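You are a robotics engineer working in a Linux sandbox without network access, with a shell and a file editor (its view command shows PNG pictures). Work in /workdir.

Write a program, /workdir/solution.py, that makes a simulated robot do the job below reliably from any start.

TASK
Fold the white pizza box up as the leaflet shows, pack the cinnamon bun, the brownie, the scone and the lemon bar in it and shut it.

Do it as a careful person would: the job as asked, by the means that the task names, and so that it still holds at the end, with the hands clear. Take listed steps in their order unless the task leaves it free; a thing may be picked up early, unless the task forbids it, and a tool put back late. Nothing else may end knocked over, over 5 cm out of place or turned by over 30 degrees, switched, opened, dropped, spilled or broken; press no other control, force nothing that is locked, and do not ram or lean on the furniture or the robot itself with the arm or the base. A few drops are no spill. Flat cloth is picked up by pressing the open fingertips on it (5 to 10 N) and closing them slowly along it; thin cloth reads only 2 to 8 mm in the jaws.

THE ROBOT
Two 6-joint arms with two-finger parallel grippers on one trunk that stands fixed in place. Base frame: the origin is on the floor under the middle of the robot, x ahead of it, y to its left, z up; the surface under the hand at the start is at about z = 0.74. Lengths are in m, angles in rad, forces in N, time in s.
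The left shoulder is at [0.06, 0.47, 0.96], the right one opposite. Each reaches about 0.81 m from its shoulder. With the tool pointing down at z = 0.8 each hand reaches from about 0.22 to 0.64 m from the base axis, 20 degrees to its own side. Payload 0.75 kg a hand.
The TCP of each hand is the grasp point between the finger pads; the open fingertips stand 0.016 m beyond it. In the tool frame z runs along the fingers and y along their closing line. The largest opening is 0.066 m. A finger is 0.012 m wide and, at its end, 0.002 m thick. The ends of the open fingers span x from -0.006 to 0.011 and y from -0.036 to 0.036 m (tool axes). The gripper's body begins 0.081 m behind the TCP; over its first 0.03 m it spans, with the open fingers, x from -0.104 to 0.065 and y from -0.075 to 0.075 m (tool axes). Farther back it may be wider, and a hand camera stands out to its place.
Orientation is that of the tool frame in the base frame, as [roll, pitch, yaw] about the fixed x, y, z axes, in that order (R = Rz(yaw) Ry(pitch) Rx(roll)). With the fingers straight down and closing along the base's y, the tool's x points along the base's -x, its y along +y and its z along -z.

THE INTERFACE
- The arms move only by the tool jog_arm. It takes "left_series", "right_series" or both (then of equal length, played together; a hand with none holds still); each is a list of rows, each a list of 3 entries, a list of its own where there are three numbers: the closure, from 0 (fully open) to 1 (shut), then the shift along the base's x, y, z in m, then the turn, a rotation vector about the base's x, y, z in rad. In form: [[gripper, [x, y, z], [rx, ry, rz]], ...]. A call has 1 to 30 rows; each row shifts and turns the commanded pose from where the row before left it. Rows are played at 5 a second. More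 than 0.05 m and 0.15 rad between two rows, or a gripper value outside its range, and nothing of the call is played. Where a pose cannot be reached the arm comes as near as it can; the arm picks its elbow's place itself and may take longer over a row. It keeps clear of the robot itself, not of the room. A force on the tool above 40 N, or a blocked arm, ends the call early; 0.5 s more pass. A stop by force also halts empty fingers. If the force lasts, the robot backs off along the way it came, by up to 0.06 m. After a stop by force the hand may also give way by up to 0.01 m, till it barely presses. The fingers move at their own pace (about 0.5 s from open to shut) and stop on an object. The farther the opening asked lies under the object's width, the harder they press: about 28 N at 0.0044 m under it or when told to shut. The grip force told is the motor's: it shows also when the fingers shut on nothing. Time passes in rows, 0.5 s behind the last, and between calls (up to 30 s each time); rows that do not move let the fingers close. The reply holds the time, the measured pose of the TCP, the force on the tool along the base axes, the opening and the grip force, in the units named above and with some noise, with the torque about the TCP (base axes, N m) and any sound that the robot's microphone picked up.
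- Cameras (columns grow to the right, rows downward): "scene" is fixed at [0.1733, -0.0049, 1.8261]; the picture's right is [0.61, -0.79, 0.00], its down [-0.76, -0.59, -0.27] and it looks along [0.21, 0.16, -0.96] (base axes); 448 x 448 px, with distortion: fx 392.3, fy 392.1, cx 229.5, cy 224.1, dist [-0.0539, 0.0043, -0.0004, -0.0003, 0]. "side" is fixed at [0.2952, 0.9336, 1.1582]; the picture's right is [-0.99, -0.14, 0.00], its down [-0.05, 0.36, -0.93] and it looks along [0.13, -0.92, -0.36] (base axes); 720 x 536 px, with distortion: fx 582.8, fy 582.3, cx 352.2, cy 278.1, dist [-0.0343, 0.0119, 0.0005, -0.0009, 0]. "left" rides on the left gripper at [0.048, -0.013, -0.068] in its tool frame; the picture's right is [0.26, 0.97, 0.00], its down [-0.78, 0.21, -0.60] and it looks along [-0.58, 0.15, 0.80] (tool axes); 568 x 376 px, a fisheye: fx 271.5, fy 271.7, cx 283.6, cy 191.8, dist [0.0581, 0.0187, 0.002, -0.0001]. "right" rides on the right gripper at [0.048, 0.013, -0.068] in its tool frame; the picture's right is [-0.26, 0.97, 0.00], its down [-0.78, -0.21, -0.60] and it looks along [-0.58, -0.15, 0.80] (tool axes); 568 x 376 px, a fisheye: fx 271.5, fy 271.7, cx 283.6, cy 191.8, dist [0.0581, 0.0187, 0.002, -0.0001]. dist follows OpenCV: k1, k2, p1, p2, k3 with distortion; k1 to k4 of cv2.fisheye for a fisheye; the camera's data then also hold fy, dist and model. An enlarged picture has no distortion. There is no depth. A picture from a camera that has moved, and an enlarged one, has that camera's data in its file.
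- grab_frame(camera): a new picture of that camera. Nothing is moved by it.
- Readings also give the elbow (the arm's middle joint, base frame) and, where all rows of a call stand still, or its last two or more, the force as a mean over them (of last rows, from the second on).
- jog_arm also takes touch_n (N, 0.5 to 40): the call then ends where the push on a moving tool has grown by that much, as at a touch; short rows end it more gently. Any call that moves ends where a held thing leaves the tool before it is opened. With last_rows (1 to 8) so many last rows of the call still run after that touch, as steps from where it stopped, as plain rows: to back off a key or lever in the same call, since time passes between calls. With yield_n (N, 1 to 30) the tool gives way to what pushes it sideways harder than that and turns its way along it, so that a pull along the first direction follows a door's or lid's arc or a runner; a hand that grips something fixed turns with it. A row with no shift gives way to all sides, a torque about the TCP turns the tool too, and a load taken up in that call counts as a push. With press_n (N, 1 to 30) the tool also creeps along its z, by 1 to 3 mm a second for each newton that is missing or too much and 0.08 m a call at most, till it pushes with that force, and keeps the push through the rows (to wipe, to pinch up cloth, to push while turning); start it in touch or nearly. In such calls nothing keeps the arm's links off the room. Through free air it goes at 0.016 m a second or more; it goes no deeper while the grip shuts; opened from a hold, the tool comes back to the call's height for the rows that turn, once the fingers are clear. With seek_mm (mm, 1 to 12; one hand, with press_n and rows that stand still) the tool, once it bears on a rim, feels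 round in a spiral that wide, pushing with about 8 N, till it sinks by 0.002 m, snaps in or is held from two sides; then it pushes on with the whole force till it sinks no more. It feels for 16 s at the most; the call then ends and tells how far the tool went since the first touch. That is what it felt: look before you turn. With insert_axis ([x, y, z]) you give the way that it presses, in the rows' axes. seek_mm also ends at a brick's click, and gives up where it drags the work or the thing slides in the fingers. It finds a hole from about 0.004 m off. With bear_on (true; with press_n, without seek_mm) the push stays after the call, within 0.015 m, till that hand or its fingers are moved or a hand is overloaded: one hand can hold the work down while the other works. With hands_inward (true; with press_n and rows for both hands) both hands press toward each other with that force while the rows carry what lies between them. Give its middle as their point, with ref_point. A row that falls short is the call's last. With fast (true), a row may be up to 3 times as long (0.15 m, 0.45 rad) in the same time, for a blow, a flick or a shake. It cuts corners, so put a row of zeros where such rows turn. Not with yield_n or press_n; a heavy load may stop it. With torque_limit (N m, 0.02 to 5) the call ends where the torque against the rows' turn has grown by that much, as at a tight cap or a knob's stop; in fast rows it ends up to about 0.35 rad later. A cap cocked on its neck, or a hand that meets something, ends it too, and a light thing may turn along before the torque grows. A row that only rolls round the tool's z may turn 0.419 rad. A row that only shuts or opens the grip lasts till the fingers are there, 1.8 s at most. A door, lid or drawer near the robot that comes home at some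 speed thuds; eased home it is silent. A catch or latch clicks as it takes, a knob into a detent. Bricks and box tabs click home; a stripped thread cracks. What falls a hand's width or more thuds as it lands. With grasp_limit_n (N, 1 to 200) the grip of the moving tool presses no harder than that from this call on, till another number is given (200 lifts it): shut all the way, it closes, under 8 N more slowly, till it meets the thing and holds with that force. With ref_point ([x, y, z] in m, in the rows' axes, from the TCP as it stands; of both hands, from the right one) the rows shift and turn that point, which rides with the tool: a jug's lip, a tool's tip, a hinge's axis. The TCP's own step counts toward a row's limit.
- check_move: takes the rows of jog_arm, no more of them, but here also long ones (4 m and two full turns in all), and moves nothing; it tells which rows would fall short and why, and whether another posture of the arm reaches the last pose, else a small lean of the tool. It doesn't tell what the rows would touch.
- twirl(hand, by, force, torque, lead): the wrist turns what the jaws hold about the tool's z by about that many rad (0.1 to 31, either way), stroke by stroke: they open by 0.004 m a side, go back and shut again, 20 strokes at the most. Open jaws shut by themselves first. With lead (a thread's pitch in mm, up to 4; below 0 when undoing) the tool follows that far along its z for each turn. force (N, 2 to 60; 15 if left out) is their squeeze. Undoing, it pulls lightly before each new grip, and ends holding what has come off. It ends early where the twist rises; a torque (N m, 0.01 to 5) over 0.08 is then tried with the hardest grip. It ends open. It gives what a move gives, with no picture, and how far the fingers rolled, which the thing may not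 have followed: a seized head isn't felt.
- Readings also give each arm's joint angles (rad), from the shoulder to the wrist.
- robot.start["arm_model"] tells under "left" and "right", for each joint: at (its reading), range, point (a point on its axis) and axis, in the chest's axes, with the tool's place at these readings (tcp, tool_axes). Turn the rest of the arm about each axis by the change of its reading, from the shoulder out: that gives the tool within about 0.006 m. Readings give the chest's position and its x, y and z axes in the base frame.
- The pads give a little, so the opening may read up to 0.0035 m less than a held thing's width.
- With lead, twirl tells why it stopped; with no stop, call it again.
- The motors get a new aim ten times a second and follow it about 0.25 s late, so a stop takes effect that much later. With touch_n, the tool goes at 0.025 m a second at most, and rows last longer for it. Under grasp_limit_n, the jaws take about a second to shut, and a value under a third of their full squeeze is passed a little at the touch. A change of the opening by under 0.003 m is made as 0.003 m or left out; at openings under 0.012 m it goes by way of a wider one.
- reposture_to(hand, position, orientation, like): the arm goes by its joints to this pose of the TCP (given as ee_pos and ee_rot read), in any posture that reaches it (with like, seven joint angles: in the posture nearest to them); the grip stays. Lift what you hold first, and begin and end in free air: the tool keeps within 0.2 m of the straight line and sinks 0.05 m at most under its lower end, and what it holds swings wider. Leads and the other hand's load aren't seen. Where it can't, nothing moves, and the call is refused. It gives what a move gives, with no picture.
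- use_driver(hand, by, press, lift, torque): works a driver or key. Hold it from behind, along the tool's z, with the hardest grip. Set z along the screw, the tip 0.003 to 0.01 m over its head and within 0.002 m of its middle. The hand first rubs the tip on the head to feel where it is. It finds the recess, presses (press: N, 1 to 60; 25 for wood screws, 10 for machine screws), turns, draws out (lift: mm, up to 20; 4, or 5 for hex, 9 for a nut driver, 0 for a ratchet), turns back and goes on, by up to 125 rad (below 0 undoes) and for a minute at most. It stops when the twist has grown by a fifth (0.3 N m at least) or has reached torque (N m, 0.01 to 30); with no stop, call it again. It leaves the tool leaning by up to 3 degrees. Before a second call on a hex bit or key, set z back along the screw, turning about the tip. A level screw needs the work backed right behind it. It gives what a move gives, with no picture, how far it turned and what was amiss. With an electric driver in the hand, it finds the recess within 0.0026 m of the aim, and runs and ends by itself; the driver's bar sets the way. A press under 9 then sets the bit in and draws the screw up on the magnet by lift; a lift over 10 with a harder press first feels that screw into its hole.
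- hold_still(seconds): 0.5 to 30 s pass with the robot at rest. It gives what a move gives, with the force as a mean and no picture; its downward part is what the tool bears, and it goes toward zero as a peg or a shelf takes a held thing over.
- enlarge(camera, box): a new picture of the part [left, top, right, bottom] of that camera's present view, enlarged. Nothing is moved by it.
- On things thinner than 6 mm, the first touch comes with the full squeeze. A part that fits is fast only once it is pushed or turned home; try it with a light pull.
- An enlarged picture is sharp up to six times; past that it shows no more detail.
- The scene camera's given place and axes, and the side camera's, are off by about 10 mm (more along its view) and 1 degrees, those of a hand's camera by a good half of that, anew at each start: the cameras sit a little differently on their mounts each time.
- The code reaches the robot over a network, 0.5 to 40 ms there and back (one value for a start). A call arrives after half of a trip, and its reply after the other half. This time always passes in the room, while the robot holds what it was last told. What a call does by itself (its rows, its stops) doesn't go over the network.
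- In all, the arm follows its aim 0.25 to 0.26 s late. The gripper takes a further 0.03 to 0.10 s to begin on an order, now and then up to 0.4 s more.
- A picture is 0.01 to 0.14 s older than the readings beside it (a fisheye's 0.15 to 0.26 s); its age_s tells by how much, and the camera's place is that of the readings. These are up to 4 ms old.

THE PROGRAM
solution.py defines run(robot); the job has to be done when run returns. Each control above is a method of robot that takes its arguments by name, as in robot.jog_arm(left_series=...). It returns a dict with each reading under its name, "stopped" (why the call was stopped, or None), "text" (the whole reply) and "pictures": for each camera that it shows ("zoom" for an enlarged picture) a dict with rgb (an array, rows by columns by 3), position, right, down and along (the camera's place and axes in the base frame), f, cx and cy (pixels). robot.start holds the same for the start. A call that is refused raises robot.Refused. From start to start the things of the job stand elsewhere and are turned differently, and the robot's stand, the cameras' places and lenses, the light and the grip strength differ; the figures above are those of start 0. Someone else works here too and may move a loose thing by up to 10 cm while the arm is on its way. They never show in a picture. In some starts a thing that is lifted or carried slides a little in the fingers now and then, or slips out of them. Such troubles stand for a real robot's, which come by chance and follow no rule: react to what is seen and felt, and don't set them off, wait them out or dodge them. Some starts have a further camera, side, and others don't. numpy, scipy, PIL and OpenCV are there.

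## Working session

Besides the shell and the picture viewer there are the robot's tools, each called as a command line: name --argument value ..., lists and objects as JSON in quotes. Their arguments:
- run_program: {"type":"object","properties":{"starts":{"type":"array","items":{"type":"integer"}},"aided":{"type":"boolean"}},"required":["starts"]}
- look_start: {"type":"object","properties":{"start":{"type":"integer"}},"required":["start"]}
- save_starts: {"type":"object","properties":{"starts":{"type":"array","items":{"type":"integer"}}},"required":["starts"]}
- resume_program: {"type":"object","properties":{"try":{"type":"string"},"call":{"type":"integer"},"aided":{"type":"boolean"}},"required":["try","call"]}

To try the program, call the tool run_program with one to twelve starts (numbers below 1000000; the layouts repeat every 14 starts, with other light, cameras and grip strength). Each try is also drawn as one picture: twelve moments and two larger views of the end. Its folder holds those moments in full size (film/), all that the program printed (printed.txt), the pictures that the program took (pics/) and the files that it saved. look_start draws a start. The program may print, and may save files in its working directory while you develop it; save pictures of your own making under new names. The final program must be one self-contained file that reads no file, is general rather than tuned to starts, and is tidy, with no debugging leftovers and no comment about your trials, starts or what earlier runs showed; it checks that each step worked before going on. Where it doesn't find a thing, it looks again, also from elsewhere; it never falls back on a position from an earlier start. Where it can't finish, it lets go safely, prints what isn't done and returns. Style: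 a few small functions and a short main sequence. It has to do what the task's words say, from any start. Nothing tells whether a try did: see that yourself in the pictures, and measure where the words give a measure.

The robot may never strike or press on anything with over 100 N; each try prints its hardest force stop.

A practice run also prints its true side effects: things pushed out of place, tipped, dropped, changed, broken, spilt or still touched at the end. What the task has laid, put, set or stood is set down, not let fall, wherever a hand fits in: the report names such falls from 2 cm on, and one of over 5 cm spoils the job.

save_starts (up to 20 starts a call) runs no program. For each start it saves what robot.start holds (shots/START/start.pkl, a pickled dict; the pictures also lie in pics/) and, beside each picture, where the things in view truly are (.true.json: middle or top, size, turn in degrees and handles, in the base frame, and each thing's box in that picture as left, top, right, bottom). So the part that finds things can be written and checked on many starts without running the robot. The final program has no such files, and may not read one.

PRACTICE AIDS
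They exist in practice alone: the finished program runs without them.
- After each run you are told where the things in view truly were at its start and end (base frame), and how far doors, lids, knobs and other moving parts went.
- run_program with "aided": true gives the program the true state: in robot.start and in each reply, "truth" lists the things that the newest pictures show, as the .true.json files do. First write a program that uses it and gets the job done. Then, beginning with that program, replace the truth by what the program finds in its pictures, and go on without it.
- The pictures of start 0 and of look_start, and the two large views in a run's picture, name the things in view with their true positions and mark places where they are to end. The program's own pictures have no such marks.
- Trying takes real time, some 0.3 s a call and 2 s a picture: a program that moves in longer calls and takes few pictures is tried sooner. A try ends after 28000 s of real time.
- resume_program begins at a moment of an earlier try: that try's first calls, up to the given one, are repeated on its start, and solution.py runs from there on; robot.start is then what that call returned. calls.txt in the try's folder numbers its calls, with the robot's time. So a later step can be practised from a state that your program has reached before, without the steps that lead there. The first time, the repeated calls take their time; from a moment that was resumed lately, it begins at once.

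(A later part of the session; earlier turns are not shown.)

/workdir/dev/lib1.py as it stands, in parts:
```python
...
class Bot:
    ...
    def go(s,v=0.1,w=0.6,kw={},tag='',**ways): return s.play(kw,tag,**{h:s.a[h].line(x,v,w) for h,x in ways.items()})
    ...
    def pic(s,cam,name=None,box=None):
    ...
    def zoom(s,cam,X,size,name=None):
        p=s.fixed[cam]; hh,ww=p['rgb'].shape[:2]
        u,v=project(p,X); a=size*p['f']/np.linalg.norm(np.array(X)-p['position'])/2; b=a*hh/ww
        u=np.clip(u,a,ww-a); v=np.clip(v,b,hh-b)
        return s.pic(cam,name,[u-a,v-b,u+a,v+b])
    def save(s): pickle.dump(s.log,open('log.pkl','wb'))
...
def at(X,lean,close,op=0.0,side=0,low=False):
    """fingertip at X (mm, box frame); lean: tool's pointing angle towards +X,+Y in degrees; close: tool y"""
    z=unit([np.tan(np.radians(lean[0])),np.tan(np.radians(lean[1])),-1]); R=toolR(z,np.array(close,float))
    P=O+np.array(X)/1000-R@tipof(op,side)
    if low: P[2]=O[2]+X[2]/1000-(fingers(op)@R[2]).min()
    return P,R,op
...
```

```bash
cd /workdir; ls dev runs; cat dev/lib1.py; cat solution.py
```

```text
dev:
__pycache__
an1.py
an2.py
an3.py
an4.py
an5.py
an6.py
blank.py
cam.py
geom0.py
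geom1.py
kin.py
lib0.py
lib1.py
mont.py
plot.py
tops.py
trueposes.npy

runs:
002_start1
003_start1
004_start1
005_start1
006_start1
007_start1
008_start1
009_start1
010_start1
011_start1
012_start1
013_start1
014_start1
015_start1
016_start1
017_start1
import numpy as np, cv2, pickle, time
from kin import *
from cam import *
np.set_printoptions(linewidth=200,suppress=True,precision=1)
H=('left','right')
FRIC=np.array([3,14,11,4,3,7])*1e-3; KJ=np.array([80,220,200,65,100,30.]); SAG=np.array([0,2.7,2.5,15,11,0])*1e-3
CAL1={'left':([-19.2,10.6,-9.9,66.1,-52.0,-25.4],[-11.5,-3.7,-1.2,1.9,-5.9,-0.8]),'right':([-19.3,5.2,1.8,49.3,22.8,-8.5],[3.6,-0.8,-4.3,2.7,-12.2,-0.8])}
def grav(h,q):
    p,R,P,A=chain(h,q); e,w=P[2],P[3]; t=np.zeros(6)
    for c,u,m in zip([(SH[h]+e)/2,(e+w)/2,w+R[:,2]*0.1-R[:,0]*0.02],[2,4,6],[0.8,0.9,0.85]): t[:u]+=np.cross(A[:u],c-P[:u])[:,2]*m*9.81
    return t
def tipof(op,side=0): return np.array([0.004,side*op/2,0.016])
def fingers(op):
    P=[]
    for s in (1,-1):
        for z,x0,x1,y0,y1 in ((0.016,-0.0015,0.0095,0,0.0015),(-0.035,-0.012,0.026,0.005,0.023),(-0.055,-0.016,0.033,0.007,0.028)):
            P+=[[x,s*(op/2+y),z] for x in (x0,x1) for y in (y0,y1)]
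    return np.array(P)
class Arm:
    def __init__(s,h,r):
        s.h=h; s.off=np.array(CAL1[h][0])/1e3; s.base=np.array(CAL1[h][1])/1e3
        s.q=joints(r,h); s.des=s.q.copy(); s.cmd=pose(r,h); s.dir=np.zeros(6); s.op=r[h+'_opening']; s.bias=np.zeros(6); s.F=np.zeros(3)
    def true(s,q=None):
        p,R=fk(s.h,(s.q if q is None else q)+s.off); B=rv(s.base[3:])
        return SH[s.h]+B@(p-SH[s.h])+s.base[:3],B@R
    def solve(s,P,R):
        B=rv(s.base[3:]); q=ik(s.h,SH[s.h]+B.T@(P-s.base[:3]-SH[s.h]),B.T@R)
        if q is None: raise Exception('unreachable %s %s'%(s.h,P))
        q=q-s.off
        if (q<LO).any() or (q>HI).any(): raise Exception('limit %s %s'%(s.h,q))
        return q
    def rows(s,Q,ops,Fs=None):
        out=[]; prev=s.des
        for q,op,F in zip(Q,ops,Fs or [np.zeros(3)]*len(Q)):
            bias=jac(s.h,q).T@np.r_[F,np.cross(fk(s.h,q)[1]@tipof(op,getattr(s,'side',0)),F)]/KJ
            s.dir=np.clip(s.dir+(q+bias-prev-s.bias)/0.001,-1,1); prev=q; s.bias=bias; s.F=F
            p,R=fk(s.h,q+FRIC*s.dir+SAG*grav(s.h,q)+s.bias)
            d=p-s.cmd[0]; t=lg(R@s.cmd[1].T); n=int(max(np.linalg.norm(d)/0.049,np.linalg.norm(t)/0.147))+1
            out+=[[float(np.clip(1-op/0.066,0,1)),(d/n).tolist(),(t/n).tolist()]]*n
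            s.cmd=(p,R)
        s.des=prev; s.op=ops[-1]
        return out
    def line(s,way,v,w):
        p,R=s.true(s.des); op=s.op; Q=[];O=[];Fs=[]; F=s.F
        for P,S,o,*G in way:
            G=np.array(G[0] if G else [0,0,0],float)
            t=lg(S@R.T); n=max(1,int(np.ceil(max(np.linalg.norm(P-p)/(v*0.2),np.linalg.norm(t)/(w*0.2),abs(o-op)/0.025,np.linalg.norm(G-F)/5)-1e-6)))
            for u in np.arange(1,n+1)/n: Q.append(s.solve(p+u*(P-p),rv(u*t)@R)); O.append(op+u*(o-op)); Fs.append(F+u*(G-F))
            p,R,op,F=P,S,o,G
        return s.rows(Q,O,Fs)
    def swing(s,P,R,op):
        q=s.solve(P,R); d=q-s.des; n=int(max(np.abs(d).max()/0.11,np.linalg.norm(P-s.true(s.des)[0])/0.035))+2
        return s.rows([s.des+u*d for u in np.arange(1,n+1)/n],[op]*n)
class Bot:
    def __init__(s,robot,resume=None):
        s.r=robot; s.last=robot.start; s.log=[]; s.n=0; s.calls=0
        s.a={h:Arm(h,s.last) for h in H}; s.L,s.R=s.a['left'],s.a['right']
        if resume:
            s.a,s.fixed=pickle.load(open(resume,'rb')); s.L,s.R=s.a['left'],s.a['right']
        else: s.fixed={c:robot.start['pictures'][c] for c in ('scene','side')}
    def mark(s,name): pickle.dump((s.a,s.fixed),open(name+'.state','wb')); print('MARK',name,'call',s.calls)
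    def note(s,r,tag=''):
        s.last=r; s.calls+=1
        for h,a in s.a.items(): a.q=joints(r,h)
        s.log.append(dict(tag=tag,cmd={h:a.cmd for h,a in s.a.items()},des={h:a.des for h,a in s.a.items()},dir={h:a.dir for h,a in s.a.items()},r={k:v for k,v in r.items() if k!='pictures'}))
        for l in r['text'].split('\n'):
            if not l.startswith(('clock','left_','right_','chest','left joints','right joints')): print('  >>',l)
    def sync(s,h,q):
        a=s.a[h]; p,R=fk(h,q)
        r=s.r.reposture_to(hand=h,position=p.tolist(),orientation=Rot.from_matrix(R).as_euler('xyz').tolist(),like=np.insert(q*SG[h],2,0).tolist())
        a.cmd=(p,R); s.note(r,'sync'); a.des=a.q.copy()
    def play(s,kw={},tag='',**rows):
        n=max(map(len,rows.values()))
        for h in rows: rows[h]+=[[rows[h][-1][0],[0,0,0],[0,0,0]]]*(n-len(rows[h]))
        for i in range(0,n,30):
            r=s.r.jog_arm(**{h+'_series':x[i:i+30] for h,x in rows.items()},**kw); s.note(r,tag)
            if r['stopped']: print('STOP',r['stopped']); break
        return r
    def go(s,v=0.1,w=0.6,kw={},tag='',**ways): return s.play(kw,tag,**{h:s.a[h].line(x,v,w) for h,x in ways.items()})
    def swing(s,**ways): return s.play({},'swing',**{h:s.a[h].swing(*x) for h,x in ways.items()})
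    def show(s,h,t='',side=0):
        r=s.last; a=s.a[h]; p,R=a.true(); P,S=a.true(a.des); k=tipof(a.op,side)
        print(t,h[0],r['clock'],'tip',(p+R@k-[0.3897,0.0061,0.74])*1000,'low %.1f'%((p[2]+(fingers(a.op)@R[2]).min()-0.74)*1000),'err',(p+R@k-P-S@k)*1000,'eq',((a.q-a.des)*1000).round().astype(int),'F',r[h+'_contact_force'],'op',r[h+'_opening'])
    def pic(s,cam,name=None,box=None):
        r=s.r.enlarge(camera=cam,box=[int(b) for b in box]) if box is not None else s.r.grab_frame(camera=cam)
        p=r['pictures']['zoom' if box is not None else cam]; s.calls+=1
        s.n+=1; name=name or '%03d_%s'%(s.n,cam)
        cv2.imwrite('z'+name+'.png',p['rgb'][:,:,::-1])
        pickle.dump((p,s.log[-1] if s.log else None,r.get('truth')),open(name+'.pkl','wb'))
        s.truth=r.get('truth')
        if s.truth:
            print('   T%d'%s.n,' '.join('%s=%d'%(''.join(w[0] for w in t['name'].split()[3:]),t['now']) if 'now' in t else 'BOX%s,%d,%d'%(t['centre'],t['yaw'],t['tilt']) for t in s.truth if t['name'].startswith('white') and 'inside' not in t['name']))
        return p,r
    def zoom(s,cam,X,size,name=None):
        p=s.fixed[cam]; hh,ww=p['rgb'].shape[:2]
        u,v=project(p,X); a=size*p['f']/np.linalg.norm(np.array(X)-p['position'])/2; b=a*hh/ww
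        u=np.clip(u,a,ww-a); v=np.clip(v,b,hh-b)
        return s.pic(cam,name,[u-a,v-b,u+a,v+b])
    def save(s): pickle.dump(s.log,open('log.pkl','wb'))
    def park(s):
        for h in H: s.sync(h,np.array([0.5*(1 if h=='right' else -1),-0.1,1.7,0,1.3,0]))
O=np.array([0.3897,0.0061,0.74])
def at(X,lean,close,op=0.0,side=0,low=False):
    """fingertip at X (mm, box frame); lean: tool's pointing angle towards +X,+Y in degrees; close: tool y"""
    z=unit([np.tan(np.radians(lean[0])),np.tan(np.radians(lean[1])),-1]); R=toolR(z,np.array(close,float))
    P=O+np.array(X)/1000-R@tipof(op,side)
    if low: P[2]=O[2]+X[2]/1000-(fingers(op)@R[2]).min()
    return P,R,op
def boxat(b):
    t=[t for t in b.truth if t['name']=='white pizza box'][0]
    return (np.array(t['centre'])-O)[:2]*1000
import sys; sys.path.append('/workdir/dev')
from lib1 import *
def run(robot):
    b=Bot(robot,'/workdir/runs/013_start1/up.state')
    op=0.066
    hl=lambda z,*F:at([40,5,z],(0,-25),[-1,0,0],op,0,True)+F
    f=lambda x,z,op=0.066,y=-60:at([x,y,z-3.5],(8,18),[-1,0,0],op,1,True)
    look=lambda:b.zoom('side',O+[-0.08,-0.03,0.03],0.14)
    b.go(left=[hl(1,[0,0,-20])],right=[f(-120,30,y=-35),f(-136,28,y=-35)],v=0.03)
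    def to(th,r=38,T=0):
        t=np.radians(th)
        return f(-76.6-r*np.cos(t)-1.5*np.sin(t),r*np.sin(t),0.066 if th<45 else 0.03)+([T*np.sin(t),0,T*np.cos(t)*(th>80)],)
    b.go(right=[f(-133,2),f(-125,2)+([8,0,0],)],v=0.04); look(); b.show('right','',1)
    for x,z in ((-119,12),(-111,22),(-100,30)):
        b.go(right=[f(x,z)+([9,0,1],)],v=0.04); b.show('right','',1); look()
    last=70
    for top,hold in ((90,0),(90,15),(115,0),(135,0)):
        b.go(right=[to(t,T=6) for t in np.linspace(last,top,5)],v=0.04)
        if hold: robot.hold_still(seconds=hold)
        b.show('right','th%d'%top,1); look()
        last=max(45,top-50)
        b.go(right=[to(t) for t in np.linspace(top,last,4)]+([f(-125,22)] if top<100 else []),v=0.04); look()
    robot.hold_still(seconds=20); look()
    b.save()
```

```bash
cd /workdir; cat dev/kin.py dev/cam.py dev/blank.py dev/mont.py
```

```text
import numpy as np
from scipy.spatial.transform import Rotation as Rot
SH={'left':np.array([0.06,0.47,0.96]),'right':np.array([0.06,-0.47,0.96])}
SG={'left':np.array([-1,1,1,-1,1,-1.]),'right':np.ones(6)}
L1=np.hypot(0.05955,0.3); A1=np.arctan2(0.05955,0.3); L2=0.3; L3=0.1997
LO=np.array([-3.05,-1.815,0.035,-3.05,-1.83,-3.05]); HI=np.array([3.05,1.2217,3.1,3.05,2.199,3.05])
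RT=np.array([[0,0,1],[0,1,0],[-1,0,0.]])
def rx(a): c,s=np.cos(a),np.sin(a); return np.array([[1,0,0],[0,c,-s],[0,s,c]])
def ry(a): c,s=np.cos(a),np.sin(a); return np.array([[c,0,s],[0,1,0],[-s,0,c]])
def rz(a): c,s=np.cos(a),np.sin(a); return np.array([[c,-s,0],[s,c,0],[0,0,1]])
def rv(v): return Rot.from_rotvec(v).as_matrix()
def lg(R): return Rot.from_matrix(R).as_rotvec()
def unit(v): v=np.asarray(v,float); return v/np.linalg.norm(v)
def joints(r,h): return np.array(r[h+'_joint angles'])[[0,1,3,4,5,6]]*SG[h]
def pose(r,h): return np.array(r[h+'_ee_pos']),Rot.from_euler('xyz',r[h+'_ee_rot']).as_matrix()
def chain(h,q):
    R0=rz(q[0]); e=SH[h]+R0@ry(q[1]+A1)@[0,0,L1]
    R2=R0@ry(q[1]+q[2]-np.pi/2); w=e+R2[:,0]*L2
    R3=R2@rx(q[3]); R4=R3@ry(q[4]); R=R4@rx(q[5])@RT
    p=w+R[:,2]*L3
    return p,R,np.array([SH[h],SH[h],e,w,w,w]),np.array([[0,0,1],R0[:,1],R0[:,1],R2[:,0],R3[:,1],R4[:,0]])
def fk(h,q): return chain(h,q)[:2]
def jac(h,q):
    p,R,P,A=chain(h,q); return np.vstack([np.cross(A,p-P).T,A.T])
def ik(h,p,R,near=None):
    w=p-R[:,2]*L3-SH[h]; d=np.linalg.norm(w)
    if d>L1+L2-1e-6: return None
    q0=np.arctan2(w[1],w[0]); r=np.hypot(w[0],w[1])
    up=np.arctan2(r,w[2])-np.arccos((L1**2+d*d-L2**2)/(2*L1*d))
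    q1=up-A1; q2=np.pi-np.arccos((L1**2+L2**2-d*d)/(2*L1*L2))+A1
    M=(rz(q0)@ry(q1+q2-np.pi/2)).T@R@RT.T
    q4=np.arccos(np.clip(M[0,0],-1,1)); q3=np.arctan2(M[1,0],-M[2,0]); q5=np.arctan2(M[0,1],M[0,2])
    return np.array([q0,q1,q2,q3,q4,q5])
def toolR(z,y):
    z=unit(z); y=unit(y-z*np.dot(y,z)); return np.c_[np.cross(y,z),y,z]
import numpy as np, cv2
def project(p, X):
    """world points -> pixels for a picture dict"""
    X=np.asarray(X,float)
    d=X-p['position']
    c=np.stack([d@p['right'],d@p['down'],d@p['along']],-1)
    return cam_project(p,c)
def cam_project(p,c):
    x,y,z=c[...,0],c[...,1],c[...,2]
    fy=p.get('fy',p['f']); m=p.get('model'); k=p.get('dist')
    if m=='fisheye':
        r=np.hypot(x,y)+1e-12; t=np.arctan2(r,z)
        td=t*(1+k[0]*t**2+k[1]*t**4+k[2]*t**6+k[3]*t**8)
        a,b=x/r*td,y/r*td
    else:
        a,b=x/z,y/z
        if k is not None:
            r2=a*a+b*b; g=1+k[0]*r2+k[1]*r2**2+k[4]*r2**3
            a,b=a*g+2*k[2]*a*b+k[3]*(r2+2*a*a), b*g+k[2]*(r2+2*b*b)+2*k[3]*a*b
    return np.stack([p['cx']+p['f']*a,p['cy']+fy*b],-1)
def topview(p,z,x0,x1,y0,y1,res):
    xs=np.arange(x1,x0,-res); ys=np.arange(y1,y0,-res)
    X,Y=np.meshgrid(xs,ys,indexing='ij')
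    uv=project(p,np.stack([X,Y,np.full_like(X,z)],-1)).astype('f4')
    return cv2.remap(np.ascontiguousarray(p['rgb']),uv[...,0],uv[...,1],cv2.INTER_CUBIC)
def cam_rays(p,uv):
    uv=np.asarray(uv,float); k=p.get('dist')
    a=(uv[...,0]-p['cx'])/p['f']; b=(uv[...,1]-p['cy'])/p.get('fy',p['f'])
    if p.get('model')=='fisheye':
        td=np.hypot(a,b)+1e-12; t=td.copy()
        for _ in range(20): t=td/(1+k[0]*t**2+k[1]*t**4+k[2]*t**6+k[3]*t**8)
        return np.stack([a/td*np.sin(t),b/td*np.sin(t),np.cos(t)],-1)
    x,y=a,b
    if k is not None:
        for _ in range(10):
            r2=x*x+y*y; g=1+k[0]*r2+k[1]*r2**2; x,y=a/g,b/g
    return np.stack([x,y,np.ones_like(x)],-1)
import numpy as np, cv2
from cam import *
from kin import *
HALF=np.array([(0,187.2),(24,187.2),(27,190.3),(57,190.3),(60,187.2),(70.8,187.2),(73.9,142),(73.9,132.6),(78.1,132.6),(78.1,81.6),(79.6,81.6),(79.6,136.9),(115.6,136.9),(125.9,117),(125.9,78.3),(127.7,78.3),(127.7,-78.3),(125.6,-78.3),(125.6,-116.5),(115.4,-136.4),(79.8,-136.4),(79.8,-81.6),(76.6,-81.6),(76.6,-132.5),(72.6,-132.5),(72.6,-138.2),(80,-140),(88.5,-145.5),(96,-153.7),(105.5,-167.5),(114.8,-185.7),(114.8,-260.2),(72.6,-277),(72.6,-284),(66.8,-284.5),(55,-325.8),(0,-325.8)])/1000
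SLOT=np.array([(23.7,71.7),(23.7,76),(60.2,76),(60.2,71.7),(23.7,71.7)])/1000
def edge_points(step=0.004,minlen=0.008):
    P=[];N=[];ID=[]
    for k,(poly,sg) in enumerate(((HALF,1),(SLOT,-1))):
        for i,(a,b) in enumerate(zip(poly[:-1],poly[1:])):
            L=np.linalg.norm(b-a)
            if L<minlen: continue
            if k==0 and i in (8,10,20,22): continue
            t=(b-a)/L; n=sg*np.array([-t[1],t[0]])
            m=max(1,int((L-0.003)/step))
            for u in (np.arange(m)+0.5)/m:
                p=a+t*(0.0015+u*(L-0.003))
                for s in (1,-1): P.append([s*p[0],p[1],0.003]); N.append([s*n[0],n[1],0]); ID.append(100*k+i)
    return np.array(P),np.array(N),np.array(ID)
def sample(im,uv):
    sh=uv.shape[:-1]; uv=uv.reshape(-1,sh[-1],2).astype('f4')
    return cv2.remap(im,uv[...,0],uv[...,1],cv2.INTER_LINEAR,borderValue=np.nan).reshape(sh+im.shape[2:])
def find_edges(blue,uv,n,reach):
    """bright -> darker step along n"""
    s=np.arange(-reach-3,reach+3.01,0.5)
    v=sample(blue,uv[:,None]+s[None,:,None]*n[:,None])
    g=v[:,:-2]-v[:,2:]; s=s[1:-1]
    g=np.nan_to_num(g)
    sc=g*np.exp(-0.5*(s/(reach*1.0))**2); sc[:,:5]=0; sc[:,-5:]=0
    k=np.clip(sc.argmax(1),5,len(s)-6); i=np.arange(len(k))
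    a,b,c=g[i,k-1],g[i,k],g[i,k+1]
    off=s[k]+0.5*np.clip(0.5*(a-c)/(a-2*b+c-1e-6),-1,1)
    inner=v[i,k+1-5]; outer=v[i,k+1+5]
    return off,np.nan_to_num(inner),np.nan_to_num(outer),b
import sys,glob,cv2,numpy as np
fs=sorted(glob.glob(sys.argv[1]+'/z*.png')); cols=int(sys.argv[2]); w=int(sys.argv[3])
if len(sys.argv)>4: fs=[fs[i] for i in eval(sys.argv[4]) if i<len(fs)]
ims=[]
for f in fs:
    im=cv2.imread(f); k=min(w/im.shape[1],w*0.75/im.shape[0]); im=cv2.resize(im,None,fx=k,fy=k,interpolation=cv2.INTER_AREA)
    c=np.zeros((int(w*0.75)+1,w+1,3),'u1'); c[:im.shape[0],:im.shape[1]]=im
    cv2.putText(c,f.split('/')[-1][1:-4],(3,14),0,0.5,(0,0,255),1); ims.append(c)
ims+=[ims[0]*0]*(-len(ims)%cols)
cv2.imwrite('/workdir/tmp/m.png',np.vstack([np.hstack(ims[i:i+cols]) for i in range(0,len(ims),cols)]))
```

View /workdir/start0/pics/000_scene.png

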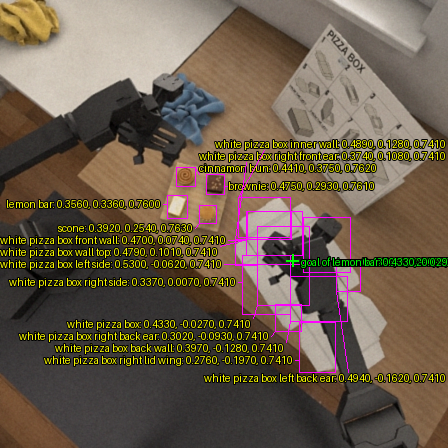

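```bash
cd /workdir; ls runs/002_start1 runs/003_start1 runs/017_start1 tmp | head -120; cat runs/017_start1/printed.txt | tail -50
```

```text
runs/002_start1:
blank.pkl
blank.png
blank1.pkl
blank1.png
blank2.pkl
blank2.png
calls.txt
film
film.png
leaf.pkl
leaf.png
leaf1.pkl
leaf1.png
leaf2.pkl
leaf2.png
leaf3.pkl
leaf3.png
leaf4.pkl
leaf4.png
pics
printed.txt
side.pkl
side.png
side1.pkl
side1.png
solution.py

runs/003_start1:
calls.txt
film
film.png
g0.pkl
g0.png
g0z.pkl
g0z.png
g1.pkl
g1.png
g1z.pkl
g1z.png
g2.pkl
g2.png
g2z.pkl
g2z.png
g3.pkl
g3.png
g3z.pkl
g3z.png
g4.pkl
g4.png
g4z.pkl
g4z.png
h0.pkl
h0.png
h1.pkl
h1.png
pics
printed.txt
solution.py

runs/017_start1:
001_side.pkl
002_side.pkl
003_side.pkl
004_side.pkl
005_side.pkl
006_side.pkl
007_side.pkl
008_side.pkl
009_side.pkl
010_side.pkl
011_side.pkl
012_side.pkl
013_side.pkl
calls.txt
film
film.png
log.pkl
pics
printed.txt
solution.py
z001_side.png
z002_side.png
z003_side.png
z004_side.png
z005_side.png
z006_side.png
z007_side.png
z008_side.png
z009_side.png
z010_side.png
z011_side.png
z012_side.png
z013_side.png

tmp:
cal.pkl
d.pkl
m.png
m2.png
   T1 BOX[0.393, 0.009, 0.741],-179,0 rbe=0 rs=14 ls=0 fw=0 bw=0 lfe=0 wt=0 lbe=0 rlw=0 iw=0
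 r 22.0 tip [-119.2  -60.5    1.7] low -0.2 err [ 5.8 -0.5  1.4] eq [-11   0  -5  -2   1  -5] F [-9.5, -6.6, 2.7] op 0.066
 r 22.9 tip [-111.5  -61.1   12.7] low 10.8 err [ 7.5 -1.1  2.3] eq [-14  -3  -2  -3  -5  -6] F [-7.4, -2.0, -3.4] op 0.066
   T2 BOX[0.396, 0.01, 0.741],-178,0 rbe=0 ls=0 rs=27 fw=0 bw=0 lfe=0 wt=0 lbe=0 rlw=0 iw=0
 r 23.9 tip [-105.2  -60.4   22.8] low 20.9 err [ 5.8 -0.4  2.4] eq [-10  -4   0   0  -8  -6] F [-7.6, -0.9, -4.2] op 0.066
   T3 BOX[0.396, 0.01, 0.741],-178,0 rbe=0 ls=0 rs=40 fw=0 bw=0 lfe=0 wt=0 lbe=0 rlw=0 iw=0
 r 24.9 tip [-88.1 -59.1  35.6] low 33.6 err [11.9  0.9  7.2] eq [-20  -9 -10   3  -5 -11] F [-4.6, -0.8, -2.2] op 0.066
   T4 BOX[0.397, 0.01, 0.741],-178,0 rbe=0 ls=0 rs=64 bw=0 fw=0 lfe=0 wt=0 lbe=0 rfe=0 iw=0
th90 r 26.7 tip [-69.9 -60.8  38.6] low 36.6 err [ 8.2 -0.8  2.2] eq [-16   0  -6   6  -5 -13] F [-7.4, -4.9, 3.8] op 0.0304
   T5 BOX[0.397, 0.01, 0.741],-178,0 rbe=0 ls=0 rs=86 bw=0 fw=0 lfe=0 wt=0 lbe=0 rfe=0 iw=0
   T6 BOX[0.397, 0.01, 0.741],-178,0 rbe=0 ls=0 rs=42 fw=0 lfe=0 bw=0 wt=0 lbe=0 rlw=0 iw=0
th90 r 31.0 tip [-70.6 -60.1  39.7] low 37.7 err [ 7.5 -0.1  3.3] eq [-15  -3  -4  11  -7 -15] F [-6.7, -4.9, 4.0] op 0.0304
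   T7 BOX[0.397, 0.01, 0.741],-178,0 rbe=0 ls=0 rs=89 bw=0 fw=0 lfe=0 wt=0 lbe=0 rfe=0 iw=0
   T8 BOX[0.397, 0.01, 0.741],-178,0 rbe=0 ls=0 rs=51 fw=0 lfe=0 bw=0 wt=0 lbe=0 rlw=0 iw=0
th115 r 51.6 tip [-57.1 -59.4  34.3] low 32.4 err [4.8 0.6 1.5] eq [ -8   0  -2   5 -10  -5] F [-7.5, -3.7, 4.3] op 0.0304
   T9 BOX[0.397, 0.01, 0.741],-178,0 rbe=0 ls=0 rs=105 bw=0 fw=0 lfe=0 wt=0 lbe=0 rfe=0 iw=0
   T10 BOX[0.397, 0.01, 0.741],-178,0 rbe=0 ls=0 rs=57 fw=0 bw=0 lfe=0 wt=0 lbe=0 iw=0 rlw=0
th135 r 56.3 tip [-46.  -59.1  27.2] low 25.2 err [4.8 0.9 1.9] eq [-5  0 -6 -6 -5 12] F [-5.4, -2.0, 6.4] op 0.0302
   T11 BOX[0.397, 0.01, 0.741],-178,0 rbe=0 ls=0 rs=127 bw=0 fw=0 lfe=0 wt=0 rfe=0 lbe=0 iw=0
   T12 BOX[0.397, 0.01, 0.741],-178,0 rbe=0 ls=0 rs=72 fw=0 bw=0 lfe=0 wt=0 lbe=0 rfe=0 iw=0
   T13 BOX[0.397, 0.01, 0.741],-178,0 rbe=0 ls=0 rs=71 fw=0 bw=0 lfe=0 wt=0 lbe=0 rfe=0 iw=0
```

View /workdir/runs/002_start1/leaf.png

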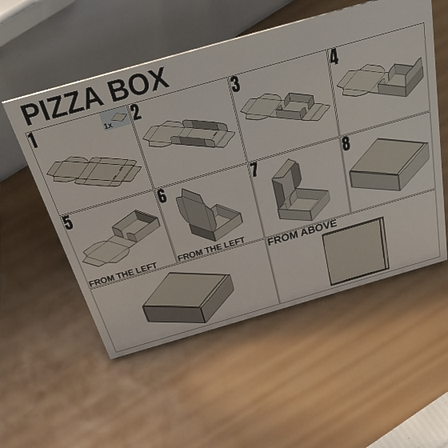

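View /workdir/runs/002_start1/blank.png

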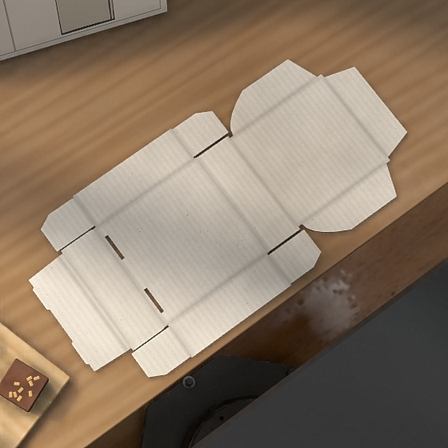

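View /workdir/runs/017_start1/film.png

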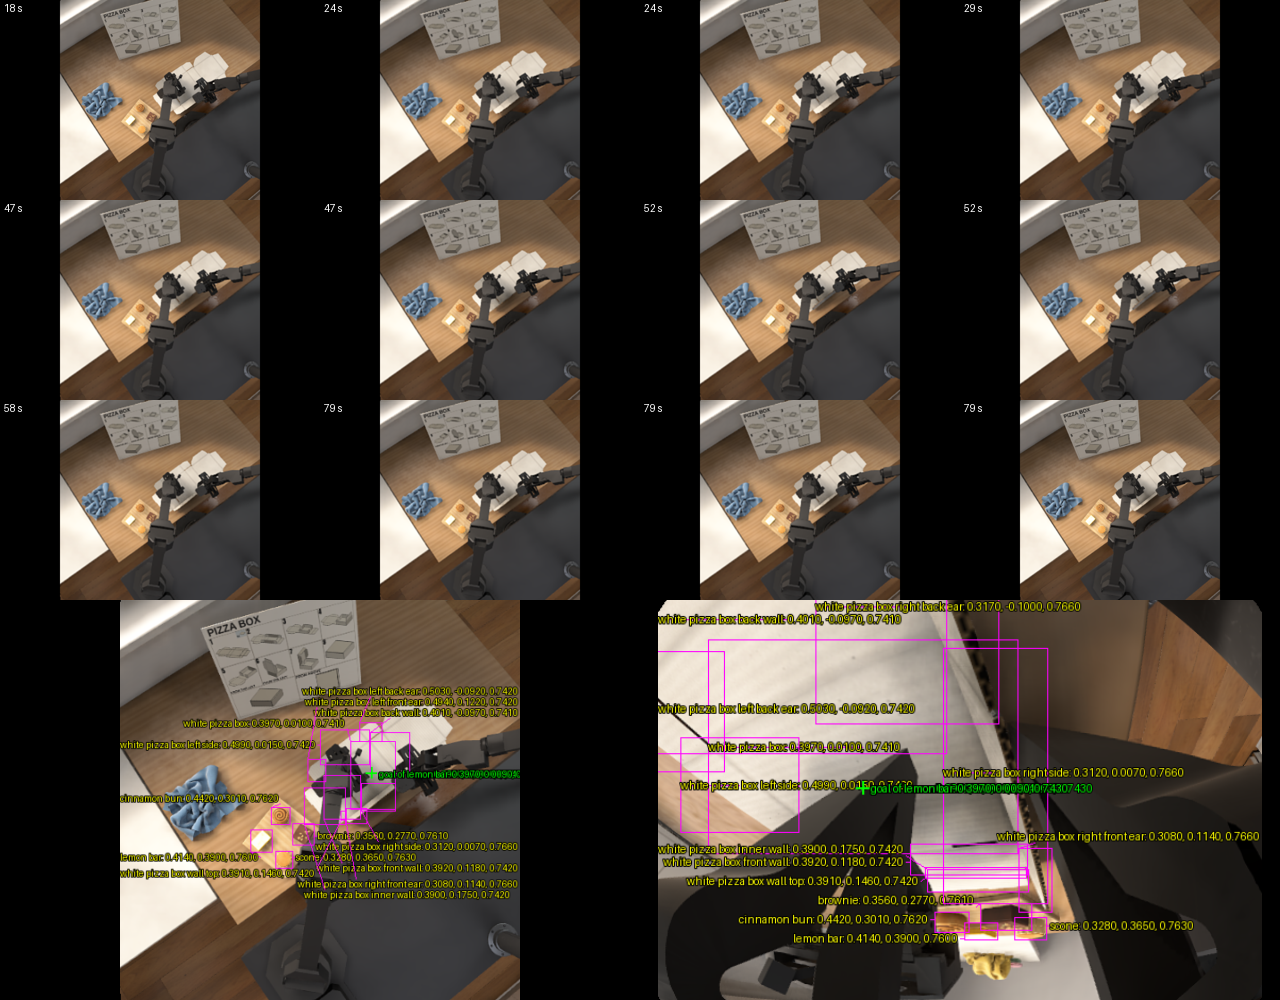

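```bash
cd /workdir; cat > solution.py <<'EOF'
import sys; sys.path.append('/workdir/dev')
from lib1 import *
def run(robot):
    b=Bot(robot,'/workdir/runs/013_start1/up.state')
    op=0.066
    hl=lambda z,*F:at([40,5,z],(0,-25),[-1,0,0],op,0,True)+F
    f=lambda x,z,op=0.066,y=-60:at([x,y,z-3.5],(8,18),[-1,0,0],op,1,True)
    def look():
        b.pic('side',None,[250,200,450,350])
    b.go(left=[hl(1,[0,0,-20])],right=[f(-120,30,y=-35),f(-136,28,y=-35)],v=0.03)
    def to(th,r=38,T=0):
        t=np.radians(th)
        return f(-76.6-r*np.cos(t)-1.5*np.sin(t),r*np.sin(t),0.066 if th<45 else 0.01)+([T*np.sin(t),0,T*np.cos(t)*(th>80)],)
    look=lambda:b.zoom('side',O+[-0.08,-0.03,0.03],0.14)
    b.go(right=[f(-133,2),f(-125,2)+([8,0,0],)]+[f(x,z)+([9,0,1],) for x,z in ((-119,12),(-111,22),(-100,30))],v=0.04)
    last=70
    for top,hold in ((125,0),(125,0),(125,10),(125,30),(125,60),(175,0),(175,20)):
        b.go(right=[to(t,T=6) for t in np.linspace(last,top,7)],v=0.06)
        for k in range(0,hold,30): robot.hold_still(seconds=min(hold,30))
        print('top',top,hold,b.last['right_contact_force']); look()
        last=50
        b.go(right=[to(t) for t in np.linspace(top,last,6)],v=0.06); look()
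    robot.hold_still(seconds=30); look()
    b.save()
EOF
```

```text
(no output)
```

resume_program --try "013_start1" --call 20 --aided true

```text
start 1: the program ran to its end; ended at 207 s after 37 calls; force stops 0; side effects: bun box right side is still touched; picture: runs/018_start1/film.png
truly, at the start (base frame, m): white pizza box middle [0.39, 0.006, 0.741], turned 180.0 degrees; cinnamon bun middle [0.442, 0.301, 0.762], turned 17.0 degrees; white pizza box inside top [0.39, 0.004, 0.743], turned 180.0 degrees; brownie middle [0.356, 0.277, 0.761], turned 23.0 degrees; scone middle [0.328, 0.365, 0.763], turned 37.0 degrees; lemon bar middle [0.414, 0.39, 0.76], turned 102.0 degrees; white pizza box right side middle [0.287, 0.006, 0.741], turned to -0.0 degrees (shut 90.0, open 0.0); white pizza box right back ear middle [0.287, -0.101, 0.741], turned to 0.0 degrees (shut 90.0, open 0.0); white pizza box right front ear middle [0.288, 0.114, 0.741], turned to -0.0 degrees (shut 90.0, open 0.0); white pizza box back wall middle [0.389, -0.101, 0.741], turned to -0.0 degrees (shut 90.0, open 0.0); white pizza box front wall middle [0.39, 0.113, 0.741], turned to -0.0 degrees (shut 90.0, open 0.0); white pizza box wall top middle [0.39, 0.142, 0.741], turned to -0.0 degrees (shut 90.0, open 0.0); white pizza box right lid wing middle [0.298, -0.206, 0.741], turned to 0.0 degrees (shut 90.0, open 0.0); white pizza box left side middle [0.492, 0.006, 0.741], turned to -0.0 degrees (shut 90.0, open 0.0); white pizza box inner wall middle [0.39, 0.171, 0.741], turned to 0.0 degrees (shut 90.0, open 0.0); white pizza box lid middle [0.389, -0.203, 0.741], turned to 0.0 degrees (shut 90.0, open 0.0)
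truly, at the end (base frame, m): white pizza box middle [0.465, 0.001, 0.742], turned 179.0 degrees; cinnamon bun middle [0.442, 0.301, 0.762], turned 17.0 degrees; white pizza box inside top [0.465, -0.001, 0.744], turned 179.0 degrees; brownie middle [0.356, 0.277, 0.761], turned 23.0 degrees; scone middle [0.328, 0.365, 0.763], turned 37.0 degrees; lemon bar middle [0.414, 0.39, 0.76], turned 102.0 degrees; white pizza box right back ear middle [0.377, -0.105, 0.766], turned to 0.0 degrees (shut 90.0, open 0.0); white pizza box right side middle [0.378, 0.002, 0.766], turned to 66.5 degrees (shut 90.0, open 0.0); white pizza box front wall middle [0.466, 0.108, 0.742], turned to 0.1 degrees (shut 90.0, open 0.0); white pizza box right front ear middle [0.38, 0.109, 0.766], turned to 0.0 degrees (shut 90.0, open 0.0); white pizza box back wall middle [0.463, -0.107, 0.742], turned to -0.3 degrees (shut 90.0, open 0.0); white pizza box wall top middle [0.467, 0.137, 0.742], turned to 0.0 degrees (shut 90.0, open 0.0); white pizza box left side middle [0.567, -0.001, 0.742], turned to 0.2 degrees (shut 90.0, open 0.0); white pizza box inner wall middle [0.467, 0.165, 0.742], turned to 0.0 degrees (shut 90.0, open 0.0); white pizza box left front ear middle [0.568, 0.107, 0.742], turned to 0.5 degrees (shut 90.0, open 0.0); white pizza box right lid wing middle [0.37, -0.211, 0.742], turned to 0.0 degrees (shut 90.0, open 0.0)
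truly, parts that move: white pizza box right side turns from 90 (shut) to 0 (open) degrees: -0 at the start, -0 to 105 on the way, 66.5 at the end; white pizza box right back ear turns from 90 (shut) to 0 (open) degrees: 0 at the start, 0 to 0 on the way, 0 at the end; white pizza box right front ear turns from 90 (shut) to 0 (open) degrees: -0 at the start, -0 to -0 on the way, 0 at the end; white pizza box back wall turns from 90 (shut) to 0 (open) degrees: -0 at the start, -0.3 to -0 on the way, -0.3 at the end; white pizza box front wall turns from 90 (shut) to 0 (open) degrees: -0 at the start, -0 to 0.6 on the way, 0.1 at the end; white pizza box wall top turns from 90 (shut) to 0 (open) degrees: -0 at the start, -0 to -0 on the way, 0 at the end; white pizza box right lid wing turns from 90 (shut) to 0 (open) degrees: 0 at the start, 0 to 0 on the way, 0 at the end; white pizza box left side turns from 90 (shut) to 0 (open) degrees: -0 at the start, -0 to 0.2 on the way, 0.2 at the end
top 125 0 [-7.7, -4.3, 5.4]
   T1 BOX[0.4, 0.011, 0.741],-176,0 rbe=0 rs=102 ls=0 bw=0 fw=0 lfe=0 wt=0 lbe=0 rfe=0 iw=0
   T2 BOX[0.4, 0.011, 0.741],-176,0 rbe=0 ls=0 rs=38 fw=0 lfe=0 bw=0 wt=0 lbe=0 iw=0 rlw=0
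top 125 0 [-8.2, -3.7, 5.1]
   T3 BOX[0.4, 0.011, 0.741],-176,0 rbe=0 rs=103 ls=0 bw=0 fw=0 lfe=0 wt=0 lbe=0 rfe=0 iw=0
   T4 BOX[0.401, 0.011, 0.741],-176,0 rbe=0 ls=0 rs=41 fw=0 lfe=0 bw=0 wt=0 lbe=0 iw=0 rlw=0
top 125 10 [-6.7, -3.7, 4.5]
   T5 BOX[0.401, 0.011, 0.741],-176,0 rbe=0 rs=105 ls=0 bw=0 fw=0 lfe=0 wt=0 lbe=0 rfe=0 iw=0
   T6 BOX[0.401, 0.011, 0.741],-176,0 rbe=0 ls=0 rs=40 fw=0 lfe=0 bw=0 wt=0 lbe=0 iw=0 rlw=0
  >> stopped in row 4 (right hand): the held thing left the tool; the commanded pose is now the measured one
STOP stopped in row 4 (right hand): the held thing left the tool; the commanded pose is now the measured one
top 125 30 [0.3, 0.8, 0.3]
   T7 BOX[0.41, 0.013, 0.742],-176,0 rbe=0 rs=65 ls=0 fw=0 bw=0 lfe=0 wt=0 lbe=0 rfe=0 iw=0
   T8 BOX[0.41, 0.013, 0.742],-176,0 ls=0 rbe=0 rs=61 fw=0 lfe=0 bw=0 wt=0 lbe=0 rfe=0 iw=0
top 125 60 [-4.1, -3.6, 1.7]
   T9 BOX[0.413, 0.013, 0.742],-175,0 rbe=0 rs=61 ls=0 fw=0 lfe=0 bw=0 wt=0 lbe=0 rfe=0 iw=0
   T10 BOX[0.413, 0.013, 0.742],-175,0 ls=0 rs=60 rbe=0 fw=0 lfe=0 bw=0 wt=0 lbe=0 rfe=0 iw=0
top 175 0 [-3.3, -6.0, 15.5]
   T11 BOX[0.425, 0.01, 0.741],179,0 rbe=0 rs=53 fw=0 ls=0 bw=0 wt=0 lfe=0 rfe=0 iw=0 lbe=0
  >> stopped in row 5 (right hand): the held thing left the tool; the commanded pose is now the measured one
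STOP stopped in row 5 (right hand): the held thing left the tool; the commanded pose is now the measured one
   T12 BOX[0.413, 0.002, 0.742],177,0 rbe=0 rs=65 fw=0 ls=0 wt=0 lfe=0 bw=0 rfe=0 iw=0 lbe=0
top 175 20 [-3.0, -4.8, 10.2]
   T13 BOX[0.471, 0.004, 0.741],-179,0 rs=66 rbe=0 fw=0 rfe=0 bw=0 wt=0 ls=0 iw=0 rlw=0 lfe=0
  >> stopped in row 4 (right hand): the held thing left the tool; the commanded pose is now the measured one
STOP stopped in row 4 (right hand): the held thing left the tool; the commanded pose is now the measured one
   T14 BOX[0.465, 0.001, 0.742],179,0 rbe=0 rs=66 fw=0 rfe=0 bw=0 wt=0 ls=0 iw=0 lfe=0 rlw=0
   T15 BOX[0.465, 0.001, 0.742],179,0 rbe=0 rs=66 fw=0 rfe=0 bw=0 wt=0 ls=0 iw=0 lfe=0 rlw=0
```

```bash
cd /workdir; cat > solution.py <<'EOF'
import sys; sys.path.append('/workdir/dev')
from lib1 import *
def run(robot):
    b=Bot(robot,'/workdir/runs/013_start1/up.state')
    op=0.066
    hl=lambda z,*F:at([40,15,z],(0,-25),[-1,0,0],op,0,True)+F
    f=lambda x,z,op=0.066,y=-60:at([x,y,z-3.5],(8,18),[-1,0,0],op,1,True)
    b.go(left=[at([40,5,1],(0,-25),[-1,0,0],op,0,True)+([0,0,-21],)],right=[f(-120,30,y=-35),f(-136,28,y=-35)],v=0.03)
    def to(th,r=38,T=0):
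        t=np.radians(th)
        return f(-72-r*np.cos(t)-1.5*np.sin(t),max(6,r*np.sin(t)),0.066)+([T*np.sin(t),0,T*np.cos(t)*(th>80)],)
    look=lambda:b.zoom('side',O+[-0.07,-0.03,0.03],0.16)
    b.go(right=[f(-133,2),f(-125,2)+([8,0,0],)]+[f(x,z)+([9,0,1],) for x,z in ((-119,12),(-111,22),(-100,30))],v=0.04)
    last=70
    for top,hold in ((120,0),(120,0),(120,10),(120,30),(120,60),(175,0),(175,20)):
        b.go(right=[to(t,T=6) for t in np.linspace(last,top,7)],v=0.06)
        for k in range(0,hold,30): robot.hold_still(seconds=min(hold,30))
        print('top',top,hold,b.last['right_contact_force']); look()
        last=45
        b.go(right=[to(t) for t in np.linspace(top,last,6)],v=0.06); look()
    robot.hold_still(seconds=30); look()
    b.save()
EOF
```

```text
(no output)
```

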